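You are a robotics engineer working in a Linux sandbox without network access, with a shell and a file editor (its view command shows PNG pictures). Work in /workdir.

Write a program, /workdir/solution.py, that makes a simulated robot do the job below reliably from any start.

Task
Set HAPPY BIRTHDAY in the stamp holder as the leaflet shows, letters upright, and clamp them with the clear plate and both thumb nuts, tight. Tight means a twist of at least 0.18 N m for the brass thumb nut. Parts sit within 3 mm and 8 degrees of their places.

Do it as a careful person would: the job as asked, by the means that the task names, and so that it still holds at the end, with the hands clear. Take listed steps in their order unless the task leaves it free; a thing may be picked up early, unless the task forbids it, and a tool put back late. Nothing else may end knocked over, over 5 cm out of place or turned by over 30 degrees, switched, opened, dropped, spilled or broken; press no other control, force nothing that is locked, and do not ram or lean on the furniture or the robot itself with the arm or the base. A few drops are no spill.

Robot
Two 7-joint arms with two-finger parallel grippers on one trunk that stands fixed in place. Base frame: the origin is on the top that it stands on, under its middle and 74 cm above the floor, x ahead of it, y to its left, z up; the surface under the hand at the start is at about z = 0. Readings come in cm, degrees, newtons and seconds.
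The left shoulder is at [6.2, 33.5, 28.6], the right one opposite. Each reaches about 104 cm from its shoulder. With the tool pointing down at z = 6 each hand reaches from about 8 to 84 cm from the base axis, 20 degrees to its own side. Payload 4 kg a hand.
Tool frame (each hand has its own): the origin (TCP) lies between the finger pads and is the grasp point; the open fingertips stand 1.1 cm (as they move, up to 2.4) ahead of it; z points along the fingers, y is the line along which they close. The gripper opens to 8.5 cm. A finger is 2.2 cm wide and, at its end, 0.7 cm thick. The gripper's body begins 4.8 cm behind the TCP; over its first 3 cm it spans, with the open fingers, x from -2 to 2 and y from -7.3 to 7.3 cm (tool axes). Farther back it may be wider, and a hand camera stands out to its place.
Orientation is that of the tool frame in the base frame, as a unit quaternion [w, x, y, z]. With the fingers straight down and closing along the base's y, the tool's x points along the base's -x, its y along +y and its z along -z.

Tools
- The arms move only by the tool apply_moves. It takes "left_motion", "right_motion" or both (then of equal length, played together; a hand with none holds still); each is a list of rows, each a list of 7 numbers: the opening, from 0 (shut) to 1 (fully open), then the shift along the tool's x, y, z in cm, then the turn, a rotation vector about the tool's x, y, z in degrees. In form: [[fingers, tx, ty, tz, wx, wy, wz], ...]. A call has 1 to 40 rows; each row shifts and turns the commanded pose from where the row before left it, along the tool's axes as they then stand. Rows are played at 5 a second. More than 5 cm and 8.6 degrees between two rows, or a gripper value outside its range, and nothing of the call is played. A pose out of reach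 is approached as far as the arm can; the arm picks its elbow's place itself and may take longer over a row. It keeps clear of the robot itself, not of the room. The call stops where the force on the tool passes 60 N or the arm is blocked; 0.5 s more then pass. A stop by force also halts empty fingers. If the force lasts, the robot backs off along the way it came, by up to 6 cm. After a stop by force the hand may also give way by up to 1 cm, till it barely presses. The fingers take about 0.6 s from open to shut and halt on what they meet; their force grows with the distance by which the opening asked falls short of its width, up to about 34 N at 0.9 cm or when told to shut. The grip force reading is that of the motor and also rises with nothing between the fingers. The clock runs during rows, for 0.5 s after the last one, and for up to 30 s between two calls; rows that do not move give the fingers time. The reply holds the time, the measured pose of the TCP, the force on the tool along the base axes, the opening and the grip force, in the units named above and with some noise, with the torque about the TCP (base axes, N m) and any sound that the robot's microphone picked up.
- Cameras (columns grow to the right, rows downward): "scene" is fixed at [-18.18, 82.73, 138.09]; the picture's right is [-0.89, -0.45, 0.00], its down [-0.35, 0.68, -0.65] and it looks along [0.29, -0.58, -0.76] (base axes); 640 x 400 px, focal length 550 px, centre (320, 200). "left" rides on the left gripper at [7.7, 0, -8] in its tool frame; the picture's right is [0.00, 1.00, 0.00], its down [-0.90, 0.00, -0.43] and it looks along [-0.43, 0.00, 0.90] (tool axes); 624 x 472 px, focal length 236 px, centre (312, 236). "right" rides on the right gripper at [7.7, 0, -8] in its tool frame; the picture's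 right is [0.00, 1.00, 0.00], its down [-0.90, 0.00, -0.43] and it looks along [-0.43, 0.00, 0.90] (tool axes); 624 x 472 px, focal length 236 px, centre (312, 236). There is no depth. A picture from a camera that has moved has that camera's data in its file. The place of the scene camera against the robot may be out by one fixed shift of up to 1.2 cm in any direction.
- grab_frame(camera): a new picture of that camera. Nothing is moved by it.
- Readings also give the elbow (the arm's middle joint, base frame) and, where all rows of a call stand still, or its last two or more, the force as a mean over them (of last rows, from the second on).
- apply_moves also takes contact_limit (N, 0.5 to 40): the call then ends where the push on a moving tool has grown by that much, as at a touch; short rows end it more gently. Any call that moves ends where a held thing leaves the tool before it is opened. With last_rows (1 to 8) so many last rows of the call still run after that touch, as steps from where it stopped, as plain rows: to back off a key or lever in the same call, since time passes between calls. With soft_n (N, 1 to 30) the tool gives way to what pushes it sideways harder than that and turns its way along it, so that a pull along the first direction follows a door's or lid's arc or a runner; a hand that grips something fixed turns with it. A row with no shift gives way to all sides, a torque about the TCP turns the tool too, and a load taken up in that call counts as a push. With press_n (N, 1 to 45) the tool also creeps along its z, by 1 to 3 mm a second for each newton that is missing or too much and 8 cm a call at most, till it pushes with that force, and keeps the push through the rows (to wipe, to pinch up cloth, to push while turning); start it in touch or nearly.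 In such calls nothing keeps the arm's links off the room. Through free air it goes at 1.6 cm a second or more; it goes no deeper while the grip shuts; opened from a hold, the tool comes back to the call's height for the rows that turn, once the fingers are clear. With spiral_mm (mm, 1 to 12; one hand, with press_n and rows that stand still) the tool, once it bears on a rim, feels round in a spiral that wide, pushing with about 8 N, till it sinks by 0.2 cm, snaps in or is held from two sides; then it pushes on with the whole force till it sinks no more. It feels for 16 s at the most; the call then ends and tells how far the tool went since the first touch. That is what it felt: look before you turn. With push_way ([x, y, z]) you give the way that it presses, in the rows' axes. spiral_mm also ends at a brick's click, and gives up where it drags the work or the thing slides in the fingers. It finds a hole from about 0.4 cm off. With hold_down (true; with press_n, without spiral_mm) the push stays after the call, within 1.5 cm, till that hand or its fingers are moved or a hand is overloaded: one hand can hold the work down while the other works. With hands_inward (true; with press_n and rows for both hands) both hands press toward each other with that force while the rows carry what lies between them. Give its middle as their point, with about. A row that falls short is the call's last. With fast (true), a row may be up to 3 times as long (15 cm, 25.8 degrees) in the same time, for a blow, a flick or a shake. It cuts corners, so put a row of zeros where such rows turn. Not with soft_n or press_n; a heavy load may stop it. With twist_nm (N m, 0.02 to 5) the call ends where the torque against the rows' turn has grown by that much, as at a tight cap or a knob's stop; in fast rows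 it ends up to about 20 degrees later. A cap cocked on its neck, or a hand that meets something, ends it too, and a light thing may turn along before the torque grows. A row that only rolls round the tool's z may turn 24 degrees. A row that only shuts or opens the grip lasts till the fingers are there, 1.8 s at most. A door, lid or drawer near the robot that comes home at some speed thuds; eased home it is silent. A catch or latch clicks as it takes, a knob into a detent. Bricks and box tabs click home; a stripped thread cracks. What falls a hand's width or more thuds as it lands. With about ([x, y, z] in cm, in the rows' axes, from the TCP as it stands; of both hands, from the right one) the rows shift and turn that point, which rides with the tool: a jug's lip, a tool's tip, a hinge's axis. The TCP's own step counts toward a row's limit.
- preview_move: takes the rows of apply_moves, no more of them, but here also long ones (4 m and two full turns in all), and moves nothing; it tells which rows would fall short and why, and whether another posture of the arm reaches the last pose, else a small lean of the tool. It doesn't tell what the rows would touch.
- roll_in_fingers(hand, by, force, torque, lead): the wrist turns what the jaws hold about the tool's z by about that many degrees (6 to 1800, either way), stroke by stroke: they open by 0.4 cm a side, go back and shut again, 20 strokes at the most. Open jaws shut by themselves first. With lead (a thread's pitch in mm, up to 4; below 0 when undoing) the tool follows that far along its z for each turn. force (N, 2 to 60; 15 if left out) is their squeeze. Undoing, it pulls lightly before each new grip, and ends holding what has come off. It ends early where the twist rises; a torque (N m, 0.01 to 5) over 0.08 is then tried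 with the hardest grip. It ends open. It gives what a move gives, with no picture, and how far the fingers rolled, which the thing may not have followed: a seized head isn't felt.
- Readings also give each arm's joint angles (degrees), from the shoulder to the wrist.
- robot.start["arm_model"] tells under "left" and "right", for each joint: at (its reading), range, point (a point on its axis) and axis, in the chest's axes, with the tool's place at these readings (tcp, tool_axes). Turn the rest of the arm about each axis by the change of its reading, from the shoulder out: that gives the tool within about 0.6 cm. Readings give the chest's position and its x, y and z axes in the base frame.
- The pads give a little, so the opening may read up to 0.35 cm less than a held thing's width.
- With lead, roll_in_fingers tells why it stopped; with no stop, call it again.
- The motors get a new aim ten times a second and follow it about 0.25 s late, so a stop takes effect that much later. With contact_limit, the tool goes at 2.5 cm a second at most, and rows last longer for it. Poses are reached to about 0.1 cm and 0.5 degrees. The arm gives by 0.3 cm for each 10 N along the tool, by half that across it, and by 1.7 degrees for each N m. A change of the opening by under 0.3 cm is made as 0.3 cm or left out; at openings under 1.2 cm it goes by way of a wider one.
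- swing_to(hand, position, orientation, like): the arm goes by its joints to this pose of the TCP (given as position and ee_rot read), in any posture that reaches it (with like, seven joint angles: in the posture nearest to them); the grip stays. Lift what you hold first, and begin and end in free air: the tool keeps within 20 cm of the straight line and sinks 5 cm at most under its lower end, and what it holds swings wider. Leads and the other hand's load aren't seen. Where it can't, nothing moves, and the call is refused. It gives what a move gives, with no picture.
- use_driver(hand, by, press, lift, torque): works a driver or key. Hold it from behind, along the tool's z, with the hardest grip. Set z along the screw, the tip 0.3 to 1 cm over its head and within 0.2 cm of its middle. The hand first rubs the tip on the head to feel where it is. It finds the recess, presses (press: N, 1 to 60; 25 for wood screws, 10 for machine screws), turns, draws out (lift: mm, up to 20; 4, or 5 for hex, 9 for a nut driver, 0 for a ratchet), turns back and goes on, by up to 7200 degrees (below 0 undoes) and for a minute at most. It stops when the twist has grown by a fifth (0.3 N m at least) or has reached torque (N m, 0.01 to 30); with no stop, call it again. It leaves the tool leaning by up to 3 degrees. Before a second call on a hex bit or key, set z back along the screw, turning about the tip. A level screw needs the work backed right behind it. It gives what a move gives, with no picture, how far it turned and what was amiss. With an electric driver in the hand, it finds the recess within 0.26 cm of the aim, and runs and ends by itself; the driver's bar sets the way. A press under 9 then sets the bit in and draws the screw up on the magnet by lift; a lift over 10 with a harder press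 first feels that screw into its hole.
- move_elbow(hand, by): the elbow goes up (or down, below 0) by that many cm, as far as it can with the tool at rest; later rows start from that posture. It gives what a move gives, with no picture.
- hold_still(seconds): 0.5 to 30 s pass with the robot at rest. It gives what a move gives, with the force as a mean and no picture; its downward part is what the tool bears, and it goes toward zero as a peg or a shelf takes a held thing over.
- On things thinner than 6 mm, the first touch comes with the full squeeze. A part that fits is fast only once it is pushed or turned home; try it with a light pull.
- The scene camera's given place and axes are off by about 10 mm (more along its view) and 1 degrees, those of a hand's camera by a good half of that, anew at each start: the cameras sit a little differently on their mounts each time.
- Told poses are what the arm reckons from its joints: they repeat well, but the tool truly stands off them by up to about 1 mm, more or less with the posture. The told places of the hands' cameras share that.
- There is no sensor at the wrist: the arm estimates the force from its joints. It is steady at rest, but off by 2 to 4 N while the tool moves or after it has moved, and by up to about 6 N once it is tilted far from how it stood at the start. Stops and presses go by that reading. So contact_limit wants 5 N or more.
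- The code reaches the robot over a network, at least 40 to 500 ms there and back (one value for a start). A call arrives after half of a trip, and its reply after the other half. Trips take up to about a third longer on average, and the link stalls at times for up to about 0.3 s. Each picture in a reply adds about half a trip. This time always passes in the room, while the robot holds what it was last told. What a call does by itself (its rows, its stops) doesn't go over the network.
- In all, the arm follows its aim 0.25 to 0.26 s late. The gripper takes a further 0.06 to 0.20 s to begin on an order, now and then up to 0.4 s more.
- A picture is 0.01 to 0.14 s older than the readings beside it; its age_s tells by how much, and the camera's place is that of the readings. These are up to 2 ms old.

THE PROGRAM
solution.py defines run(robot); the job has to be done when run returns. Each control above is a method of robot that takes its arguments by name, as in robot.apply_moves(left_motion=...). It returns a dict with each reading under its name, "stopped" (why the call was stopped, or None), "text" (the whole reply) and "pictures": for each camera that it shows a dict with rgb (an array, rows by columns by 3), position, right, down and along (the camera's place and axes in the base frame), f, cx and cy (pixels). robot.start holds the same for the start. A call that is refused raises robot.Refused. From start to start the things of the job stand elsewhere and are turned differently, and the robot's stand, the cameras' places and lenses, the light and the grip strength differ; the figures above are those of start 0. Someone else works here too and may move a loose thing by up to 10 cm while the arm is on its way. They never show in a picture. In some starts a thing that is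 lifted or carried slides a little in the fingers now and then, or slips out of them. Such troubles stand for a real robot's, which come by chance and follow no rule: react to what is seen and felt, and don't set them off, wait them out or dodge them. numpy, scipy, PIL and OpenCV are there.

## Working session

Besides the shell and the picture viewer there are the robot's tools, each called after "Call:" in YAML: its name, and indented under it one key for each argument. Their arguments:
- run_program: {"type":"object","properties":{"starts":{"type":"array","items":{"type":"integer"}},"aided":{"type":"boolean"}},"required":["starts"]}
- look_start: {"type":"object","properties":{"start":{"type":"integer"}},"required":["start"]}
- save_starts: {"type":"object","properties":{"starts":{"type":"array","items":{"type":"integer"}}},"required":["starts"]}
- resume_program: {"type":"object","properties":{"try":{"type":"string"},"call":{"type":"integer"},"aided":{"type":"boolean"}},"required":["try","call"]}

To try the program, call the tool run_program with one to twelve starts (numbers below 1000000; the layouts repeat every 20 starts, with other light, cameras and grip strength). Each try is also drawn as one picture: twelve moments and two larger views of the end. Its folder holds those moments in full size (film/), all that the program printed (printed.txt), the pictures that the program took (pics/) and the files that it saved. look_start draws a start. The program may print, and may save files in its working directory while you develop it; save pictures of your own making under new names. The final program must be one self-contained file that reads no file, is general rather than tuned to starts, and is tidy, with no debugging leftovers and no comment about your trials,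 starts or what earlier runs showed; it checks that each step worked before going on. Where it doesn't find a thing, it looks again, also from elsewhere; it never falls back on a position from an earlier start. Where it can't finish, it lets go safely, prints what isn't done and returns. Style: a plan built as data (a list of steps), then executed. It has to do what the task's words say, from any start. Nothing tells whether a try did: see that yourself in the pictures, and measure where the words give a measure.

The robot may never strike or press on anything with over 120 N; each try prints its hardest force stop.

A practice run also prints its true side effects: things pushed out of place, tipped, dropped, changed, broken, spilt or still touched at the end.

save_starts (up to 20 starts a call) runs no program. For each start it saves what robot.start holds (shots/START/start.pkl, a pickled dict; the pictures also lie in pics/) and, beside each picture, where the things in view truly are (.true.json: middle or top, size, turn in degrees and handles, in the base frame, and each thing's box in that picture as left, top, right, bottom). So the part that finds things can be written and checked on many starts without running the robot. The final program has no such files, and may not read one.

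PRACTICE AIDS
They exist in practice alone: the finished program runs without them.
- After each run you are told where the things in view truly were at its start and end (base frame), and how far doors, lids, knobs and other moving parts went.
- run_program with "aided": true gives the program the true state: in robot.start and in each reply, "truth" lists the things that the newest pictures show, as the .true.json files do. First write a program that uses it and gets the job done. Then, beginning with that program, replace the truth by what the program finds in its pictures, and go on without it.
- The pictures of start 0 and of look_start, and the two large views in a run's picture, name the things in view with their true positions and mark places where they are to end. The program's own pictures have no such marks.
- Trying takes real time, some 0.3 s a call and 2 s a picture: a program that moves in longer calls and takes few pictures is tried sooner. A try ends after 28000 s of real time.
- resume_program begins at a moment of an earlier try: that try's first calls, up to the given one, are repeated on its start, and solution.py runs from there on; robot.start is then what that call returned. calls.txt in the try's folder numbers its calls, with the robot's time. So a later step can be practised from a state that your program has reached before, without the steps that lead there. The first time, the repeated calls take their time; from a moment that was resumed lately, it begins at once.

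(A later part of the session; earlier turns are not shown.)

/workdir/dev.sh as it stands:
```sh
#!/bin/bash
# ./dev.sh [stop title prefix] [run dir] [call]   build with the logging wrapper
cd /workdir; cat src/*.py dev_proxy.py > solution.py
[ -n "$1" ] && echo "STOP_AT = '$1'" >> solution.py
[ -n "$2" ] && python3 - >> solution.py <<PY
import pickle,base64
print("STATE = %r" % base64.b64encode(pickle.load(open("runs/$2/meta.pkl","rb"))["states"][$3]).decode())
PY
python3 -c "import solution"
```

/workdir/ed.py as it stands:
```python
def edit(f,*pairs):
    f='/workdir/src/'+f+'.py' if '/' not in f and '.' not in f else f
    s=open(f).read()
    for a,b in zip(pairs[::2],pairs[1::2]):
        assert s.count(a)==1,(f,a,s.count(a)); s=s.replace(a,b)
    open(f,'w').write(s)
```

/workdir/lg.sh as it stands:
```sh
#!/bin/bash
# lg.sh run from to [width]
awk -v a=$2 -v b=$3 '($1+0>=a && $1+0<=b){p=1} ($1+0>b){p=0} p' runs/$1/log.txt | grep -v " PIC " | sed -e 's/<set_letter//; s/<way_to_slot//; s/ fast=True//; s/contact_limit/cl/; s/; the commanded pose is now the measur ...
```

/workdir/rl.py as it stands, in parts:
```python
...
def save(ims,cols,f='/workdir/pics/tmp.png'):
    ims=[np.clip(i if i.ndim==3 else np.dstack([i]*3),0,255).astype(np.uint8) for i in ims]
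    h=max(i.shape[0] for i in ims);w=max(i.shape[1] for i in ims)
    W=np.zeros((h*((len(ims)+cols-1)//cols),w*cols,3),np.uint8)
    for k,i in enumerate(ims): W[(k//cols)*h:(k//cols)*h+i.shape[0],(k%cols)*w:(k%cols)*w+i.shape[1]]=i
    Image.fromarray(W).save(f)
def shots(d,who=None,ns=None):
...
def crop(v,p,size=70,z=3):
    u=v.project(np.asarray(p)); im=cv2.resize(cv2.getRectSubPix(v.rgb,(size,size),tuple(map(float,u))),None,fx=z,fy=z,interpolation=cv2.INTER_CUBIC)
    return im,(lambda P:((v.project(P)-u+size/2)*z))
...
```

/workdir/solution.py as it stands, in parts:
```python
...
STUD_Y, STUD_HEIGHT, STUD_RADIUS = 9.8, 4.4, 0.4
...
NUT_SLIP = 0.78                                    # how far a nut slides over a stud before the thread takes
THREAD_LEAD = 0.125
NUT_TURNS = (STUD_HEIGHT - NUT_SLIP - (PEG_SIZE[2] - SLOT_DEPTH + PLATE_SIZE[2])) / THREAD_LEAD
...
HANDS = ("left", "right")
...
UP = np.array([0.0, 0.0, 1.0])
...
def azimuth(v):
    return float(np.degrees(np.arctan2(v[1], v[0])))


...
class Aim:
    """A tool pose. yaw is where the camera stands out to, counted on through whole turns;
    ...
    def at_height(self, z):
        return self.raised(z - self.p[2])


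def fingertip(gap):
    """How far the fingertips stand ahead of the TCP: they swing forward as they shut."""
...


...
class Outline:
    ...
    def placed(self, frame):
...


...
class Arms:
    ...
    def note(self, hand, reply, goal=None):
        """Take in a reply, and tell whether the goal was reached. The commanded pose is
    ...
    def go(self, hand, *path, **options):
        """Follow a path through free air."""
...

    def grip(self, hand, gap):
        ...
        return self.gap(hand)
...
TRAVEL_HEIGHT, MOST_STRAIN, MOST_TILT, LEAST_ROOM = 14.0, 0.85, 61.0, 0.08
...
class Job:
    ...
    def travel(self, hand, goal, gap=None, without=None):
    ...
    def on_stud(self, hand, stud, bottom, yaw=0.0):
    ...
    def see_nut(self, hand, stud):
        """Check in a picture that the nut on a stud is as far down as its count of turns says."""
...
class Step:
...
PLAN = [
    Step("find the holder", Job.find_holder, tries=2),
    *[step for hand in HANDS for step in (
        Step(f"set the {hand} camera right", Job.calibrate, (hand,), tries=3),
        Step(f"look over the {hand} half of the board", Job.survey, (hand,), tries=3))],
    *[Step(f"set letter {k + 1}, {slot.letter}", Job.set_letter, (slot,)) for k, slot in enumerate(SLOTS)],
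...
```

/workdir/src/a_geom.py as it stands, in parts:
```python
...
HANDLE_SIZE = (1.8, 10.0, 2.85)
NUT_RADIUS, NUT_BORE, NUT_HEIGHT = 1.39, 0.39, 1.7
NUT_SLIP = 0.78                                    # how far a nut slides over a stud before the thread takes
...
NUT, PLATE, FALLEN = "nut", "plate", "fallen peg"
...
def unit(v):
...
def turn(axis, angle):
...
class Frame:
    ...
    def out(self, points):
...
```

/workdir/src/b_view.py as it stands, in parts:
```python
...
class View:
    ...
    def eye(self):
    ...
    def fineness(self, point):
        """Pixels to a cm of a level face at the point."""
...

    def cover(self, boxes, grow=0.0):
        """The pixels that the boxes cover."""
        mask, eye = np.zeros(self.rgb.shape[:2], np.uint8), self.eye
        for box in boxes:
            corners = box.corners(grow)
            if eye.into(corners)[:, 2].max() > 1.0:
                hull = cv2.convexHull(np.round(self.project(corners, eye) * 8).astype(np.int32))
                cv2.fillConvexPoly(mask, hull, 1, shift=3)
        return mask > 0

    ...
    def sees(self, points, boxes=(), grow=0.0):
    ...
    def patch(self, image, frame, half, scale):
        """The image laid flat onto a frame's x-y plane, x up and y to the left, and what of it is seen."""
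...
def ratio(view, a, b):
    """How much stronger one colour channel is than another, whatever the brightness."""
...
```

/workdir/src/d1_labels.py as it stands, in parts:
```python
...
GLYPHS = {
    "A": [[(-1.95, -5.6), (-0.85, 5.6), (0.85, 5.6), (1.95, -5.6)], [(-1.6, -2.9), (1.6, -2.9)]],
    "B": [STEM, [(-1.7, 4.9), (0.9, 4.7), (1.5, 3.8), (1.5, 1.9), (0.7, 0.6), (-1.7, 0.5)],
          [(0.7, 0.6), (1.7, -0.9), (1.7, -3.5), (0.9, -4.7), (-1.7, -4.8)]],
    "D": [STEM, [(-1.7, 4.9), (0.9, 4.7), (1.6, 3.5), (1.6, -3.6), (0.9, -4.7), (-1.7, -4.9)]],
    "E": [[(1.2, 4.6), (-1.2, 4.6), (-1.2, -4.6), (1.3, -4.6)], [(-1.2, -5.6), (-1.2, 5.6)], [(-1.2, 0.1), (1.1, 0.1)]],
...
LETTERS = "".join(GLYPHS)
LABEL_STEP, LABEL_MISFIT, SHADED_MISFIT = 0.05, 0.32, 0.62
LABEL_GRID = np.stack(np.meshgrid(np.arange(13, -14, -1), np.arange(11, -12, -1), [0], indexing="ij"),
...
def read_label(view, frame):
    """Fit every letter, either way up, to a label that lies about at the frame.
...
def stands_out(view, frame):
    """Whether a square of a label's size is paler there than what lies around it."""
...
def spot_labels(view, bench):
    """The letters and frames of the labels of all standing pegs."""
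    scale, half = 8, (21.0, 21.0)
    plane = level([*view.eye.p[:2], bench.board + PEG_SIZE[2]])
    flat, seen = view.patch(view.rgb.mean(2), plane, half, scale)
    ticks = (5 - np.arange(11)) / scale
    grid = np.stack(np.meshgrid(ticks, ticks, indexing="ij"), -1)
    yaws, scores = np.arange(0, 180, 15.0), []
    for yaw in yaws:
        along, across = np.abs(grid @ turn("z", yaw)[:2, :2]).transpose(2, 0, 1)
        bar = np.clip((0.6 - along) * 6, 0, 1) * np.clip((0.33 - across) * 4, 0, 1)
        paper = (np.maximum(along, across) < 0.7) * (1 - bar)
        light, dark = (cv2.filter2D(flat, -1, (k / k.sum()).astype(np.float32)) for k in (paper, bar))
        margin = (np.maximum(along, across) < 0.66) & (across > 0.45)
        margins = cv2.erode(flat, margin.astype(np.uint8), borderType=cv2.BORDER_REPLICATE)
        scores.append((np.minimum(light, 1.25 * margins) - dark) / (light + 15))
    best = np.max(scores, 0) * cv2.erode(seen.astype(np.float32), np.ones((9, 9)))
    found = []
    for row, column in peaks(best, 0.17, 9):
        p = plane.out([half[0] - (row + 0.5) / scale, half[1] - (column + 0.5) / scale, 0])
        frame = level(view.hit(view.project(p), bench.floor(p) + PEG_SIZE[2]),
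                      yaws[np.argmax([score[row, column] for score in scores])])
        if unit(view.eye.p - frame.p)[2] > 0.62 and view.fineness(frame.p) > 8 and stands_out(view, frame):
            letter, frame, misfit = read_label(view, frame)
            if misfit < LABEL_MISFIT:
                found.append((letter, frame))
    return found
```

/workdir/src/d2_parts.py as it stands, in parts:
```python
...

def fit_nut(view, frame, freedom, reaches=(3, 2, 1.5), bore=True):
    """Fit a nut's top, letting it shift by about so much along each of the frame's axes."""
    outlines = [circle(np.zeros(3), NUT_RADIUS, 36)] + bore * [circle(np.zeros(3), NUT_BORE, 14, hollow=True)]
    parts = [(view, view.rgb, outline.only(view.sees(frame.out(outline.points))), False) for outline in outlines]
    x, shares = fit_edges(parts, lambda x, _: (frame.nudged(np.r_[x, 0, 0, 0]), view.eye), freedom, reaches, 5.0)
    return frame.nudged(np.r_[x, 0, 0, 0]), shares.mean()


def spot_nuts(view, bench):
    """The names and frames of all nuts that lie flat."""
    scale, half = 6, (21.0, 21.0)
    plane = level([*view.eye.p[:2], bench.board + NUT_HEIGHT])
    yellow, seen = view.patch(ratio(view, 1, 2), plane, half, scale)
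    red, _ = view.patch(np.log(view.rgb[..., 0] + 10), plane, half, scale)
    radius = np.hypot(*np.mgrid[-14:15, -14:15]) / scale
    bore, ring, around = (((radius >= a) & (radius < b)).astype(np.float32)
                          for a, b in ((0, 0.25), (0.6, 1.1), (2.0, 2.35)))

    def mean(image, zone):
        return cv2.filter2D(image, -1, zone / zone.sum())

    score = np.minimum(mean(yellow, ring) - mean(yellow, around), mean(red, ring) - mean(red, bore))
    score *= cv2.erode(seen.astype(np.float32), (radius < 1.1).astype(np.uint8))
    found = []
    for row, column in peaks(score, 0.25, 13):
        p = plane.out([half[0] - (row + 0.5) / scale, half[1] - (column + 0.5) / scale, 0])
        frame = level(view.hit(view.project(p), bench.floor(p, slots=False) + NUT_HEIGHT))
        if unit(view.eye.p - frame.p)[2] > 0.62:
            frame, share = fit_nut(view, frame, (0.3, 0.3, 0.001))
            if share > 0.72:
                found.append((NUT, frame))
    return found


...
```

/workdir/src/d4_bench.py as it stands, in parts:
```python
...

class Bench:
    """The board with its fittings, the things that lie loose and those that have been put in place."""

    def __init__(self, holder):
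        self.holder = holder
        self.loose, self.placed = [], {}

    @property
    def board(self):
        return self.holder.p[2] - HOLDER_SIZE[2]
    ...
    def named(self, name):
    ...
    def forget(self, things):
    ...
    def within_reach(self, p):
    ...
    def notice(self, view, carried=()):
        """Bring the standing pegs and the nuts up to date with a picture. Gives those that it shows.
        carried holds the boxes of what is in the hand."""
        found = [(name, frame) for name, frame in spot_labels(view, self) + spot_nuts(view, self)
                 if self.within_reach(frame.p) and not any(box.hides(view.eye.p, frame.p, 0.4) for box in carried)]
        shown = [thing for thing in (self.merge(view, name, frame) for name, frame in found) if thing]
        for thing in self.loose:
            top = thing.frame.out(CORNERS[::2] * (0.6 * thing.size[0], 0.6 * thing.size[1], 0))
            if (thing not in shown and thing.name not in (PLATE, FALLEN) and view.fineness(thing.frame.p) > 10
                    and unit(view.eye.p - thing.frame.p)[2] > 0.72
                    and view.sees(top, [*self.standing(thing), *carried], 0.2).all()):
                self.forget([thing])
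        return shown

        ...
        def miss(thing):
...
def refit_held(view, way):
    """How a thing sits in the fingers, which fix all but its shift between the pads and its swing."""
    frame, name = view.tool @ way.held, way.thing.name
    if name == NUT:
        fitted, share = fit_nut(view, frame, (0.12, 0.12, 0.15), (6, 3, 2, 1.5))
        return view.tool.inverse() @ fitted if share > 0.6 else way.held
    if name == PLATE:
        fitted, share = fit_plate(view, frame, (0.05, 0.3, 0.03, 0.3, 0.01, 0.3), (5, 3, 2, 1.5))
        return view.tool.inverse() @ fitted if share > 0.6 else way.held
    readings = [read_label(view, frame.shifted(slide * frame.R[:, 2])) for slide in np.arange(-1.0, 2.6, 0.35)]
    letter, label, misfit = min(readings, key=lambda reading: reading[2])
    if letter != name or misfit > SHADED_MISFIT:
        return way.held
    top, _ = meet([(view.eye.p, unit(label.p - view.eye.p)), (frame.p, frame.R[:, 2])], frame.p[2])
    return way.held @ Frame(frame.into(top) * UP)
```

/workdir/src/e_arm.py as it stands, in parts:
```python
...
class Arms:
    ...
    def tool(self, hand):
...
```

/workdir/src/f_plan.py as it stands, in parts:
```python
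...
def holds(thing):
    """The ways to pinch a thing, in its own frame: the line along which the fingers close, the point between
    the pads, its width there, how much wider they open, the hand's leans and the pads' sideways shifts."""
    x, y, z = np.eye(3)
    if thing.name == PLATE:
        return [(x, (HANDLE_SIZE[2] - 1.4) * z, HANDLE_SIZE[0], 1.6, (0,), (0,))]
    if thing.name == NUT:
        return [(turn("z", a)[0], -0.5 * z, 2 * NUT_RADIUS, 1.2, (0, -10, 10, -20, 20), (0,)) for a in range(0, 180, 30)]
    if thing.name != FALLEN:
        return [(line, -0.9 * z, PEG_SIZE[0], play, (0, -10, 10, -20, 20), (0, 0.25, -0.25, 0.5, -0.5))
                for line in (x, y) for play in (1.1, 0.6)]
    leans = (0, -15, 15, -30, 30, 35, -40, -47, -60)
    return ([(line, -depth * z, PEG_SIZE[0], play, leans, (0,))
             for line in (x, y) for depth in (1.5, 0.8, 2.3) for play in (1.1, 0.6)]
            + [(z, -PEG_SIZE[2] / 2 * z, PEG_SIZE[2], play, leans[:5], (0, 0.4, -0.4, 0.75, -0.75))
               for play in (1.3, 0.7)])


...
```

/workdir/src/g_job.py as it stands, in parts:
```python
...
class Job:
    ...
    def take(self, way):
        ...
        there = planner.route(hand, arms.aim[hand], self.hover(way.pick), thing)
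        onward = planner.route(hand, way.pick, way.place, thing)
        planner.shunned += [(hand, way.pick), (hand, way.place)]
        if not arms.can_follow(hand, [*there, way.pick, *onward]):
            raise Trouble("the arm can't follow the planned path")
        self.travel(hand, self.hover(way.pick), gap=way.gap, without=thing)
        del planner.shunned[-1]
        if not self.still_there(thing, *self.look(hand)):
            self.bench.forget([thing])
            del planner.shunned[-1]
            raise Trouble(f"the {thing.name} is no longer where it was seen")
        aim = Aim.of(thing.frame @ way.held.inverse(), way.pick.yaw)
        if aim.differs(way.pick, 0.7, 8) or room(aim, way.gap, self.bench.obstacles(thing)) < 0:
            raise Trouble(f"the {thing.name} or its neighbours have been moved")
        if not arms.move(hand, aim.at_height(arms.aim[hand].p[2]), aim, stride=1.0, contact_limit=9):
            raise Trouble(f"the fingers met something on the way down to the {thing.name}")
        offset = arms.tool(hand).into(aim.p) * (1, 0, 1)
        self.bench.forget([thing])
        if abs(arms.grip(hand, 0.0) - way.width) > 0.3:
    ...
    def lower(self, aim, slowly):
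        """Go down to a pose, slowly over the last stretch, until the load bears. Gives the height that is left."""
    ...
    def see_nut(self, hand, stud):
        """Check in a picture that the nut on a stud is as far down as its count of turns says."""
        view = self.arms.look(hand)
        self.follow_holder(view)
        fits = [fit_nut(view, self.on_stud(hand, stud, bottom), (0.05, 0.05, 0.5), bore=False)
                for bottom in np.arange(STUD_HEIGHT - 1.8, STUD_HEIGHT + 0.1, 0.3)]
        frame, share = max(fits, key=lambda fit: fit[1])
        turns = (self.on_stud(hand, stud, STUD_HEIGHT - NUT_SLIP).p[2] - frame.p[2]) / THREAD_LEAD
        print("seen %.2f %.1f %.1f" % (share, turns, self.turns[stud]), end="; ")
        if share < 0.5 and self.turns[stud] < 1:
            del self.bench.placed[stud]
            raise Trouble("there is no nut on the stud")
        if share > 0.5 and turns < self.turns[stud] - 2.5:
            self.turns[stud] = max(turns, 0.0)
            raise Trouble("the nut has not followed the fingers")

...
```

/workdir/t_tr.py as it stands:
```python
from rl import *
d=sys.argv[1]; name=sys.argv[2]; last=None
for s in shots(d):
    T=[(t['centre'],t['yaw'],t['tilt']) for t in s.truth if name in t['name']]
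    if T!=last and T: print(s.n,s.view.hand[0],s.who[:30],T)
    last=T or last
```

View /workdir/pics/tmp.png

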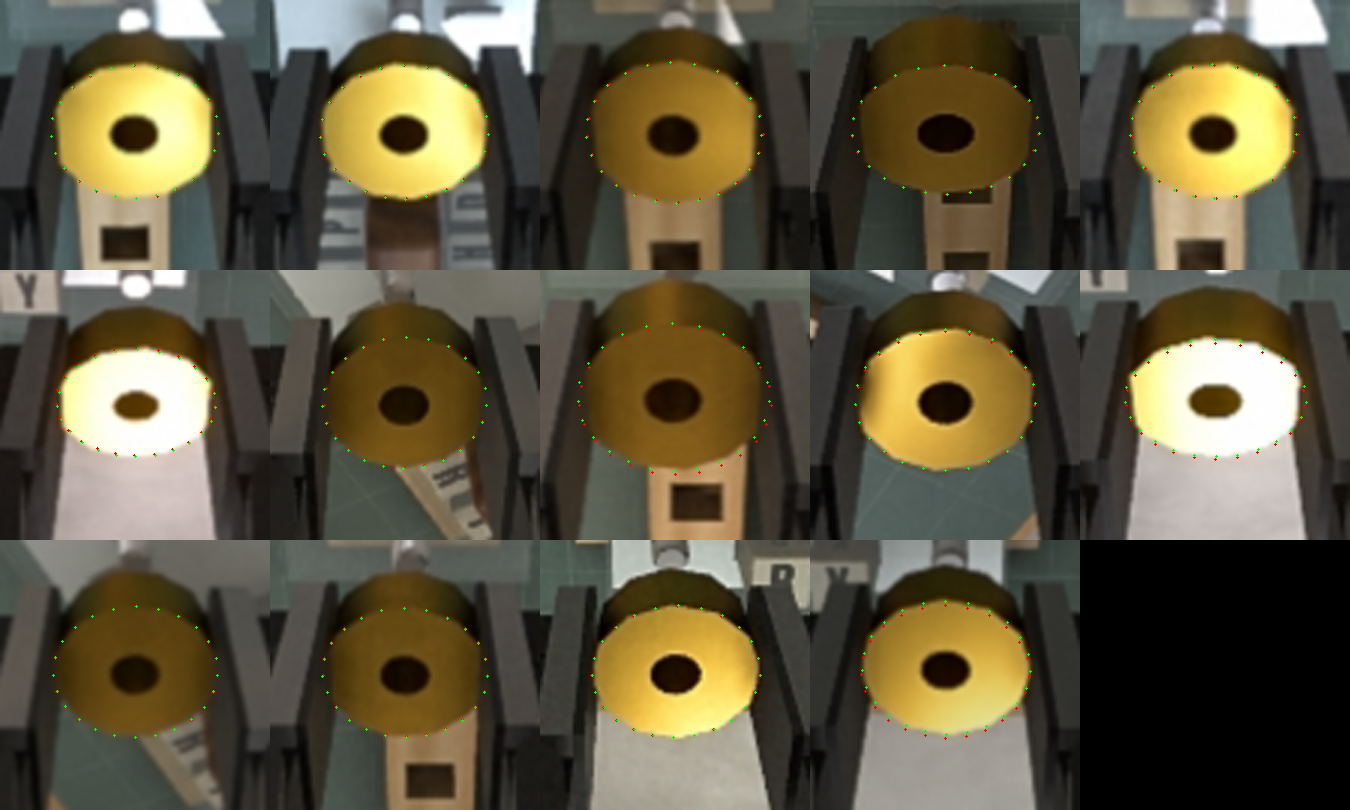

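```bash
cd /workdir && python3 - <<'E'
from ed import edit
edit('d1_labels','''        if unit(view.eye.p - frame.p)[2] > 0.62 and view.fineness(frame.p) > 8 and stands_out(view, frame):
            letter, frame, misfit = read_label(view, frame)
            if misfit < LABEL_MISFIT:
                found.append((letter, frame))
    return found
''','''        if view.faces(frame.p) and stands_out(view, frame):
            letter, frame, misfit = read_label(view, frame)
            if misfit < LABEL_MISFIT:
                found.append((letter, frame))
    return found


def confirm_labels(view, pegs):
    """The letters and frames of those known pegs whose labels can be read at their places, even in shade."""
    pegs = [peg for peg in pegs if view.faces(peg.frame.p) and view.sees(peg.frame.p[None])[0]]
    return [(letter, frame) for peg in pegs for letter, frame, misfit in [read_label(view, peg.frame)]
            if letter == peg.name and misfit < KNOWN_MISFIT]
''','LABEL_STEP, LABEL_MISFIT, SHADED_MISFIT = 0.05, 0.32, 0.62','LABEL_STEP = 0.05\nLABEL_MISFIT, KNOWN_MISFIT, HELD_MISFIT = 0.32, 0.42, 0.62')
edit('b_view','''    def cover(self, boxes''','''    def faces(self, point):
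        """Whether a level face at the point is seen steeply and finely enough to be measured."""
        return unit(self.eye.p - point)[2] > 0.62 and self.fineness(point) > 8

    def cover(self, boxes''')
edit('d4_bench','misfit > SHADED_MISFIT','misfit > HELD_MISFIT',
'''        found = [(name, frame) for name, frame in spot_labels(view, self) + spot_nuts(view, self)
                 if self.within_reach''','''        found = spot_labels(view, self) + spot_nuts(view, self)
        found += confirm_labels(view, [peg for peg in self.loose if peg.name in GLYPHS
                                       and all(np.linalg.norm(peg.frame.p - frame.p) > 1.0 for _, frame in found)])
        found = [(name, frame) for name, frame in found
                 if self.within_reach''')
edit('a_geom','NUT_RADIUS, NUT_BORE, NUT_HEIGHT = 1.39, 0.39, 1.7','NUT_RADIUS, NUT_BORE, NUT_HEIGHT, NUT_FLATS = 1.39, 0.39, 1.7, 2.7')
edit('f_plan','''        return [(turn("z", a)[0], -0.5 * z, 2 * NUT_RADIUS, 1.2, (0, -10, 10, -20, 20), (0,)) for a in range(0, 180, 30)]''','''        return [(turn("z", a)[0], -0.5 * z, NUT_FLATS, 1.3, (0, -10, 10, -20, 20), (0,)) for a in range(0, 180, 30)]''')
edit('g_job','''            self.bench.forget([thing])
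            del planner.shunned[-1]
''','''            self.bench.forget([thing])
''','''        print("seen %.2f %.1f %.1f" % (share, turns, self.turns[stud]), end="; ")
''','')
E
cat > t_cf.py <<'E'
# for every picture: what confirm_labels adds, and whether it is true
from rl import *
from multiprocessing import Pool
def f(d):
    d=os.path.basename(d); out=[]; n=0; miss=[]
    for s in shots(d):
        if s.bench is None or not s.who.startswith('look<look') or not s.truth: continue
        v=s.view; found=spot_labels(v,s.bench)
        pegs=[p for p in s.bench.loose if p.name in GLYPHS and all(np.linalg.norm(p.frame.p-fr.p)>1 for _,fr in found)]
        for l,fr in confirm_labels(v,pegs):
            n+=1
            if l in 'EKN': continue
            T=[t for t in s.truth if t['name']=='letter %s peg'%l.lower()]
            e=min([np.linalg.norm(np.array(t['centre'][:2])-fr.p[:2]) for t in T],default=9)
            if e>0.35: out.append((s.n,l,round(e,2),round(v.fineness(fr.p),1)))
        if '<take' in s.who and 'set_letter' in s.who:
            # nearest known peg to the hand
            P=[p for p in s.bench.loose if p.name in GLYPHS]
            p=min(P,key=lambda p:np.linalg.norm((p.frame.p-v.tool.p)[:2]))
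            if np.linalg.norm((p.frame.p-v.tool.p)[:2])<1.5: miss.append(round(float(read_label(v,p.frame)[2]),2))
    return d,n,out,sorted(miss)[-3:]
with Pool(8) as P:
    for r in P.map(f,sorted(glob.glob('runs/013*')+glob.glob('runs/015*'))): print(*r)
E
time python3 t_cf.py
```

```text
013_start0 3 [] [0.23, 0.25, 0.26]
013_start1 1 [] [0.14, 0.15, 0.15]
013_start11 0 [] [0.15, 0.17, 0.21]
013_start17 2 [] [0.18, 0.19, 0.21]
013_start3 2 [] [0.24, 0.27, 0.35]
013_start6 0 [] [0.2, 0.21, 0.26]
013_start7 2 [] [0.25, 0.3, 0.34]
013_start9 1 [] [0.19, 0.21, 0.23]
015_start0 1 [] [0.24, 0.27, 0.28]
015_start1 1 [] [0.21, 0.21, 0.25]
015_start11 0 [] [0.2, 0.23, 0.24]
015_start13 8 [] [0.22, 0.23, 0.24]
015_start18 0 [] [0.19, 0.19, 0.21]
015_start4 0 [] [0.18, 0.18, 0.2]
015_start5 2 [] [0.19, 0.19, 0.25]
015_start6 1 [] [0.2, 0.22, 0.23]
real	0m40.753s
user	1m19.279s
sys	0m1.204s
```

```bash
cd /workdir && python3 t_tr.py 015_start0 nut | head -12 | cut -c1-170; ./lg.sh 015_start0 384 412 150 | grep -v survey
```

```text
4 l look<find_holder [([46.8, -5.3, 2.4], -175.0, 0), ([46.7, -12.4, 2.4], -154.0, 0)]
48 r look<calibrate [([46.7, -12.4, 2.4], -154.0, 0)]
54 r look<look<look_from<survey [([46.8, -5.3, 2.4], -175.0, 0), ([46.7, -12.4, 2.4], -154.0, 0)]
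60 r look<look<look_from<survey [([46.7, -12.4, 2.4], -154.0, 0)]
70 l look<look<take<set_letter [([46.8, -5.3, 2.4], -175.0, 0), ([46.7, -12.4, 2.4], -154.0, 0)]
280 r look<look<look_from<survey<fin [([46.7, -12.4, 2.4], -154.0, 0)]
289 r look<look<take<set_aside<way_t [([46.8, -5.3, 2.4], -175.0, 0), ([46.7, -12.4, 2.4], -154.0, 0)]
294 r look<bring<put_down<set_aside< [([46.7, -12.4, 2.4], -154.0, 0)]
313 r look<look<take<set_aside<way_t [([46.8, -5.3, 2.4], -175.0, 0), ([46.7, -12.4, 2.4], -154.0, 0)]
325 r look<look<take<set_letter [([46.7, -12.4, 2.4], -154.0, 0)]
336 r look<letter_faults<check_lette [([46.8, -5.3, 2.4], -175.0, 0), ([46.7, -12.4, 2.4], -154.0, 0)]
363 l look<bring<start_nut<turn_nut [([46.8, -5.3, 2.4], -175.0, 0), ([27.0, 2.9, 10.2], -158.0, 0)]
== run the right nut down to just over the plate try 0 after call 384 cpu 32
385 t607.4 mv park<take<start_nut<turn_nut right=12 -> [44.08, -44.93, 16.13] y70.2 l0.1 r-0.1 g3.93 F [-0.7, -0.1, -1.2]  J -30 24 -17 108 9 50 79
387 t609.9 mv travel<take<start_nut<turn_nut left=9 -> [46.76, -5.34, 7.51] y-60.3 l-0.2 r0.3 g3.99 F [4.2, -2.0, -0.3]  J 34 48 -17 80 16 54 6
-- trouble
389 t611.3 mv recover left=3 -> [46.74, -5.33, 11.03] y-60.3 l-0.3 r0.3 g3.99 F [2.6, -3.6, -0.1]  J 34 46 -17 78 15 58 6
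== run the right nut down to just over the plate try 1 after call 389 cpu 32
406 t624.5 mv travel<take<start_nut<turn_nut left=10 -> [46.82, -5.28, 7.68] y-89.9 l-0.1 r-0.1 g3.97 F [-1.0, -2.1, 0.3]  J 31 49 -22 79 20 56 32
408 t626.9 mv take<start_nut<turn_nut left=5 cl=9 -> [46.76, -5.26, 4.2] y-89.9 l-0.1 r-0.1 g3.97 F [1.1, 0.1, 0.9]  J 32 52 -21 80 21 51 31
409 t628.0 mv grip<take<start_nut<turn_nut left=1 -> [46.77, -5.26, 4.22] y-89.9 l-0.1 r-0.1 g2.75 F [0.9, -0.1, 1.5]  J 32 52 -21 80 21 51 31
410 t629.4 mv take<start_nut<turn_nut left=3 cl=20 -> [46.76, -5.26, 6.25] y-89.9 l-0.1 r-0.1 g2.75 F [0.7, -0.5, 0.6]  J 31 50 -22 80 20 54 32
411 t632.2 mv travel<bring<start_nut<turn_nut left=11 -> [26.99, -16.74, 11.97] y-89.5 l-0.1 r-0.2 g2.75 F [0.2, -0.8, 1.6]  J 54 44 -23 82 18 58 9
```

```bash
cd /workdir && cat > t_hv.py <<'E'
from rl import *
ims=[]
for s in shots('015_start0',ns=[388]):
    v=s.view
    for t in s.bench.named(NUT):
        print(s.n,np.round(t.frame.p,2),fit_nut(v,t.frame,(0.3,0.3,0.001))[1],fit_nut(v,t.frame,(0.3,0.3,0.001),bore=False)[1],spot_nuts(v,s.bench))
        ims+= [v.rgb,crop(v,t.frame.p,110,4)[0]]
save(ims,2)
E
python3 t_hv.py
```

```text
388 [46.81 -5.3   3.18] 1.0 1.0 []
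```

View /workdir/pics/tmp.png

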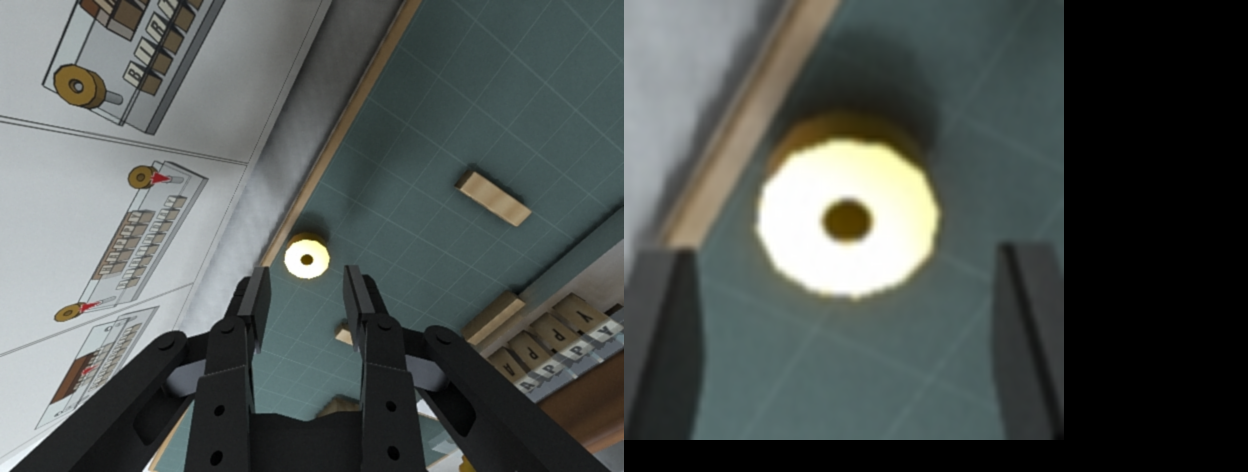

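```bash
cd /workdir && python3 - <<'E'
from ed import edit
s=open('src/d1_labels.py').read()
s=s[:s.index('\n\ndef confirm_labels')]
open('src/d1_labels.py','w').write(s)
edit('d4_bench','''        found += confirm_labels(view, [peg for peg in self.loose if peg.name in GLYPHS
                                       and all(np.linalg.norm(peg.frame.p - frame.p) > 1.0 for _, frame in found)])
''','''        missed = [thing for thing in self.loose if thing.name not in (PLATE, FALLEN)
                  and all(np.linalg.norm(thing.frame.p - frame.p) > 1.0 for _, frame in found)]
        found += filter(None, (confirm(view, thing) for thing in missed))
''','''class Bench:
''','''def confirm(view, thing):
    """The name and frame of a known peg or nut that shows at its place, even in shade or glare; or None."""
    if not (view.faces(thing.frame.p) and view.sees(thing.frame.p[None])[0]):
        return None
    if thing.name == NUT:
        frame, share = fit_nut(view, thing.frame, (0.3, 0.3, 0.001))
        return (NUT, frame) if share > NUT_SHARE else None
    letter, frame, misfit = read_label(view, thing.frame)
    return (letter, frame) if letter == thing.name and misfit < KNOWN_MISFIT else None


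class Bench:
''')
edit('d2_parts','''def fit_nut(''','''NUT_SHARE = 0.72                                   # how much of a nut's outline has to lie on edges


def fit_nut(''','if share > 0.72:','if share > NUT_SHARE:',
'''    yellow, seen = view.patch(ratio(view, 1, 2), plane, half, scale)
''','''    glare = view.rgb[..., :2].min(2) > 245
    yellow, seen = view.patch(np.maximum(ratio(view, 1, 2), 0.8 * glare).astype(np.float32), plane, half, scale)
''')
E
python3 t_hv.py; cat > t_cf.py <<'E'
from rl import *
from multiprocessing import Pool
def f(d):
    d=os.path.basename(d); out=[]; n=m=0
    for s in shots(d):
        if s.bench is None or not (s.who.startswith('look<look') or s.who.startswith('look<bring')) or not s.truth: continue
        v=s.view; found=spot_nuts(v,s.bench); m+=len(found)
        extra=list(filter(None,(confirm(v,t) for t in s.bench.named(NUT) if all(np.linalg.norm(t.frame.p-fr.p)>1 for _,fr in found)))); n+=len(extra)
        T=[t for t in s.truth if 'nut' in t['name']]
        for k,(l,fr) in enumerate(found+extra):
            if not s.bench.within_reach(fr.p): continue
            e=min([np.linalg.norm(np.array(t['centre'][:2])-fr.p[:2]) for t in T],default=9)
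            if e>0.35 and not any(t['centre'][2]>4 for t in T): out.append((s.n,k>=len(found),round(float(e),2),np.round(fr.p,1).tolist()))
    return d,m,n,out
with Pool(8) as P:
    for r in P.map(f,sorted(glob.glob('runs/013*')+glob.glob('runs/015*'))): print(*r)
E
time python3 t_cf.py
```

```text
388 [46.81 -5.3   3.18] 1.0 1.0 [('nut', Frame(p=array([46.74831355, -5.30032155,  3.18112305]), R=array([[1., 0., 0.],
       [0., 1., 0.],
       [0., 0., 1.]])))]
013_start0 52 7 []
013_start1 25 0 []
013_start11 15 1 []
013_start17 36 1 []
013_start3 38 5 []
013_start6 26 0 []
013_start7 39 3 []
013_start9 25 3 []
015_start0 38 5 []
015_start1 23 3 []
015_start11 21 0 []
015_start13 44 1 []
015_start18 15 2 []
015_start4 22 4 []
015_start5 16 1 []
015_start6 23 1 []
real	0m36.651s
user	1m9.786s
sys	0m0.796s
```

```bash
cd /workdir; grep -A14 "== tighten the right nut" runs/015_start4/log.txt | cut -c1-520 | grep -v "mv \|PIC"; grep -A24 "== tighten the left nut" runs/015_start4/log.txt | cut -c1-520 | grep -v "mv \|PIC"; grep -ih "sound\|crack\|thud" runs/015*/log.txt | cut -c1-300 | head; tail -4 runs/015_start4/calls.txt | cut -c1-200
```

```text
== tighten the right nut try 0 after call 359 cpu 24
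365 t846.2 roll_in_fingers screw<turn_nut<tighten_nut by=200.0 lead=1.25 torque=0.3 -> [21.97, -11.82, 9.01] y-42.8 l0.1 r0.1 g3.92 F [0.8, -1.3, -0.4] fingers rolled: 107.0 | strokes: 3 | stopped: the twist at the wrist rose to the torque asked for J 59 39 -18 97 15 46 -41
== tighten the left nut try 0 after call 367 cpu 24
== tighten the left nut try 0 after call 367 cpu 24
373 t876.3 roll_in_fingers screw<turn_nut<tighten_nut by=200.0 lead=1.25 torque=0.3 -> [22.02, 7.85, 8.87] y80.6 l-0.4 r-0.0 g4.04 F [0.0, 0.9, -0.7] fingers rolled: 147.0 | strokes: 3 | stopped: the twist at the wrist rose to the torque asked for J 56 35 -19 105 16 42 -3
== try the right nut again try 0 after call 375 cpu 25
381 t902.6 roll_in_fingers screw<turn_nut<tighten_nut by=200.0 lead=1.25 torque=0.3 -> [21.9, -11.75, 8.91] y-1.6 l0.1 r-0.0 g4.24 F [0.2, -0.6, -0.9] fingers rolled: 22.0 | strokes: 2 | stopped: the twist at the wrist rose to the torque asked for J 62 38 -12 98 10 45 -78
== take the hands clear try 0 after call 383 cpu 25
381 902.6 s roll_in_fingers
382 903.8 s apply_moves
383 904.0 s grab_frame
384 908.4 s apply_moves
```

```bash
cd /workdir && cat > dev_twist.py <<'E'

def measure_twist(self, stud):
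    arms, place = self.arms, self.bench.placed[stud].frame.p
    hand = min(HANDS, key=lambda hand: abs(np.linalg.norm(place - arms.shoulder[hand]) - 45))
    over = Aim(place, azimuth(place - arms.shoulder[hand]) + 60).at_height(TRAVEL_HEIGHT - 1)
    self.travel(hand, over, gap=2 * NUT_RADIUS + 1.4)
    self.see_nut(hand, stud)
    nut = self.on_stud(hand, stud, STUD_HEIGHT - NUT_SLIP - THREAD_LEAD * NUT_TURNS)
    aim = replace(over, p=nut.p + (fingertip(2 * NUT_RADIUS) - 1.25) * UP)
    arms.go(hand, aim.at_height(over.p[2]), aim, stride=0.8, contact_limit=9)
    arms.grip(hand, 0.0)
    out = []
    for k in range(7):
        r = arms.robot.apply_moves(**{hand + "_motion": [[0, 0, 0, 0, 0, 0, 2.0 * (k > 0)]] + [[0] * 7] * 3})
        T = [t for t in arms.robot.grab_frame(camera=hand)['truth'] if 'nut' in t['name']]
        t = min(T, key=lambda t: abs(t['centre'][1] - place[1])) if T else {'yaw': 0}
        out.append('%.2f@%d' % (r[hand + '_moment'][2], t['yaw']))
    print('twist', hand, *out)
    arms.note(hand, r); arms.grip(hand, 4.2)
    arms.go(hand, arms.aim[hand].at_height(over.p[2]), stride=1.5)
PLAN[-1:-1] = [Step("measure", measure_twist, (s,), 1) for s in (-STUD_Y, STUD_Y)]
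E
./dev.sh; cat dev_twist.py >> solution.py; python3 -c "import solution"
```

```text
(no output)
```

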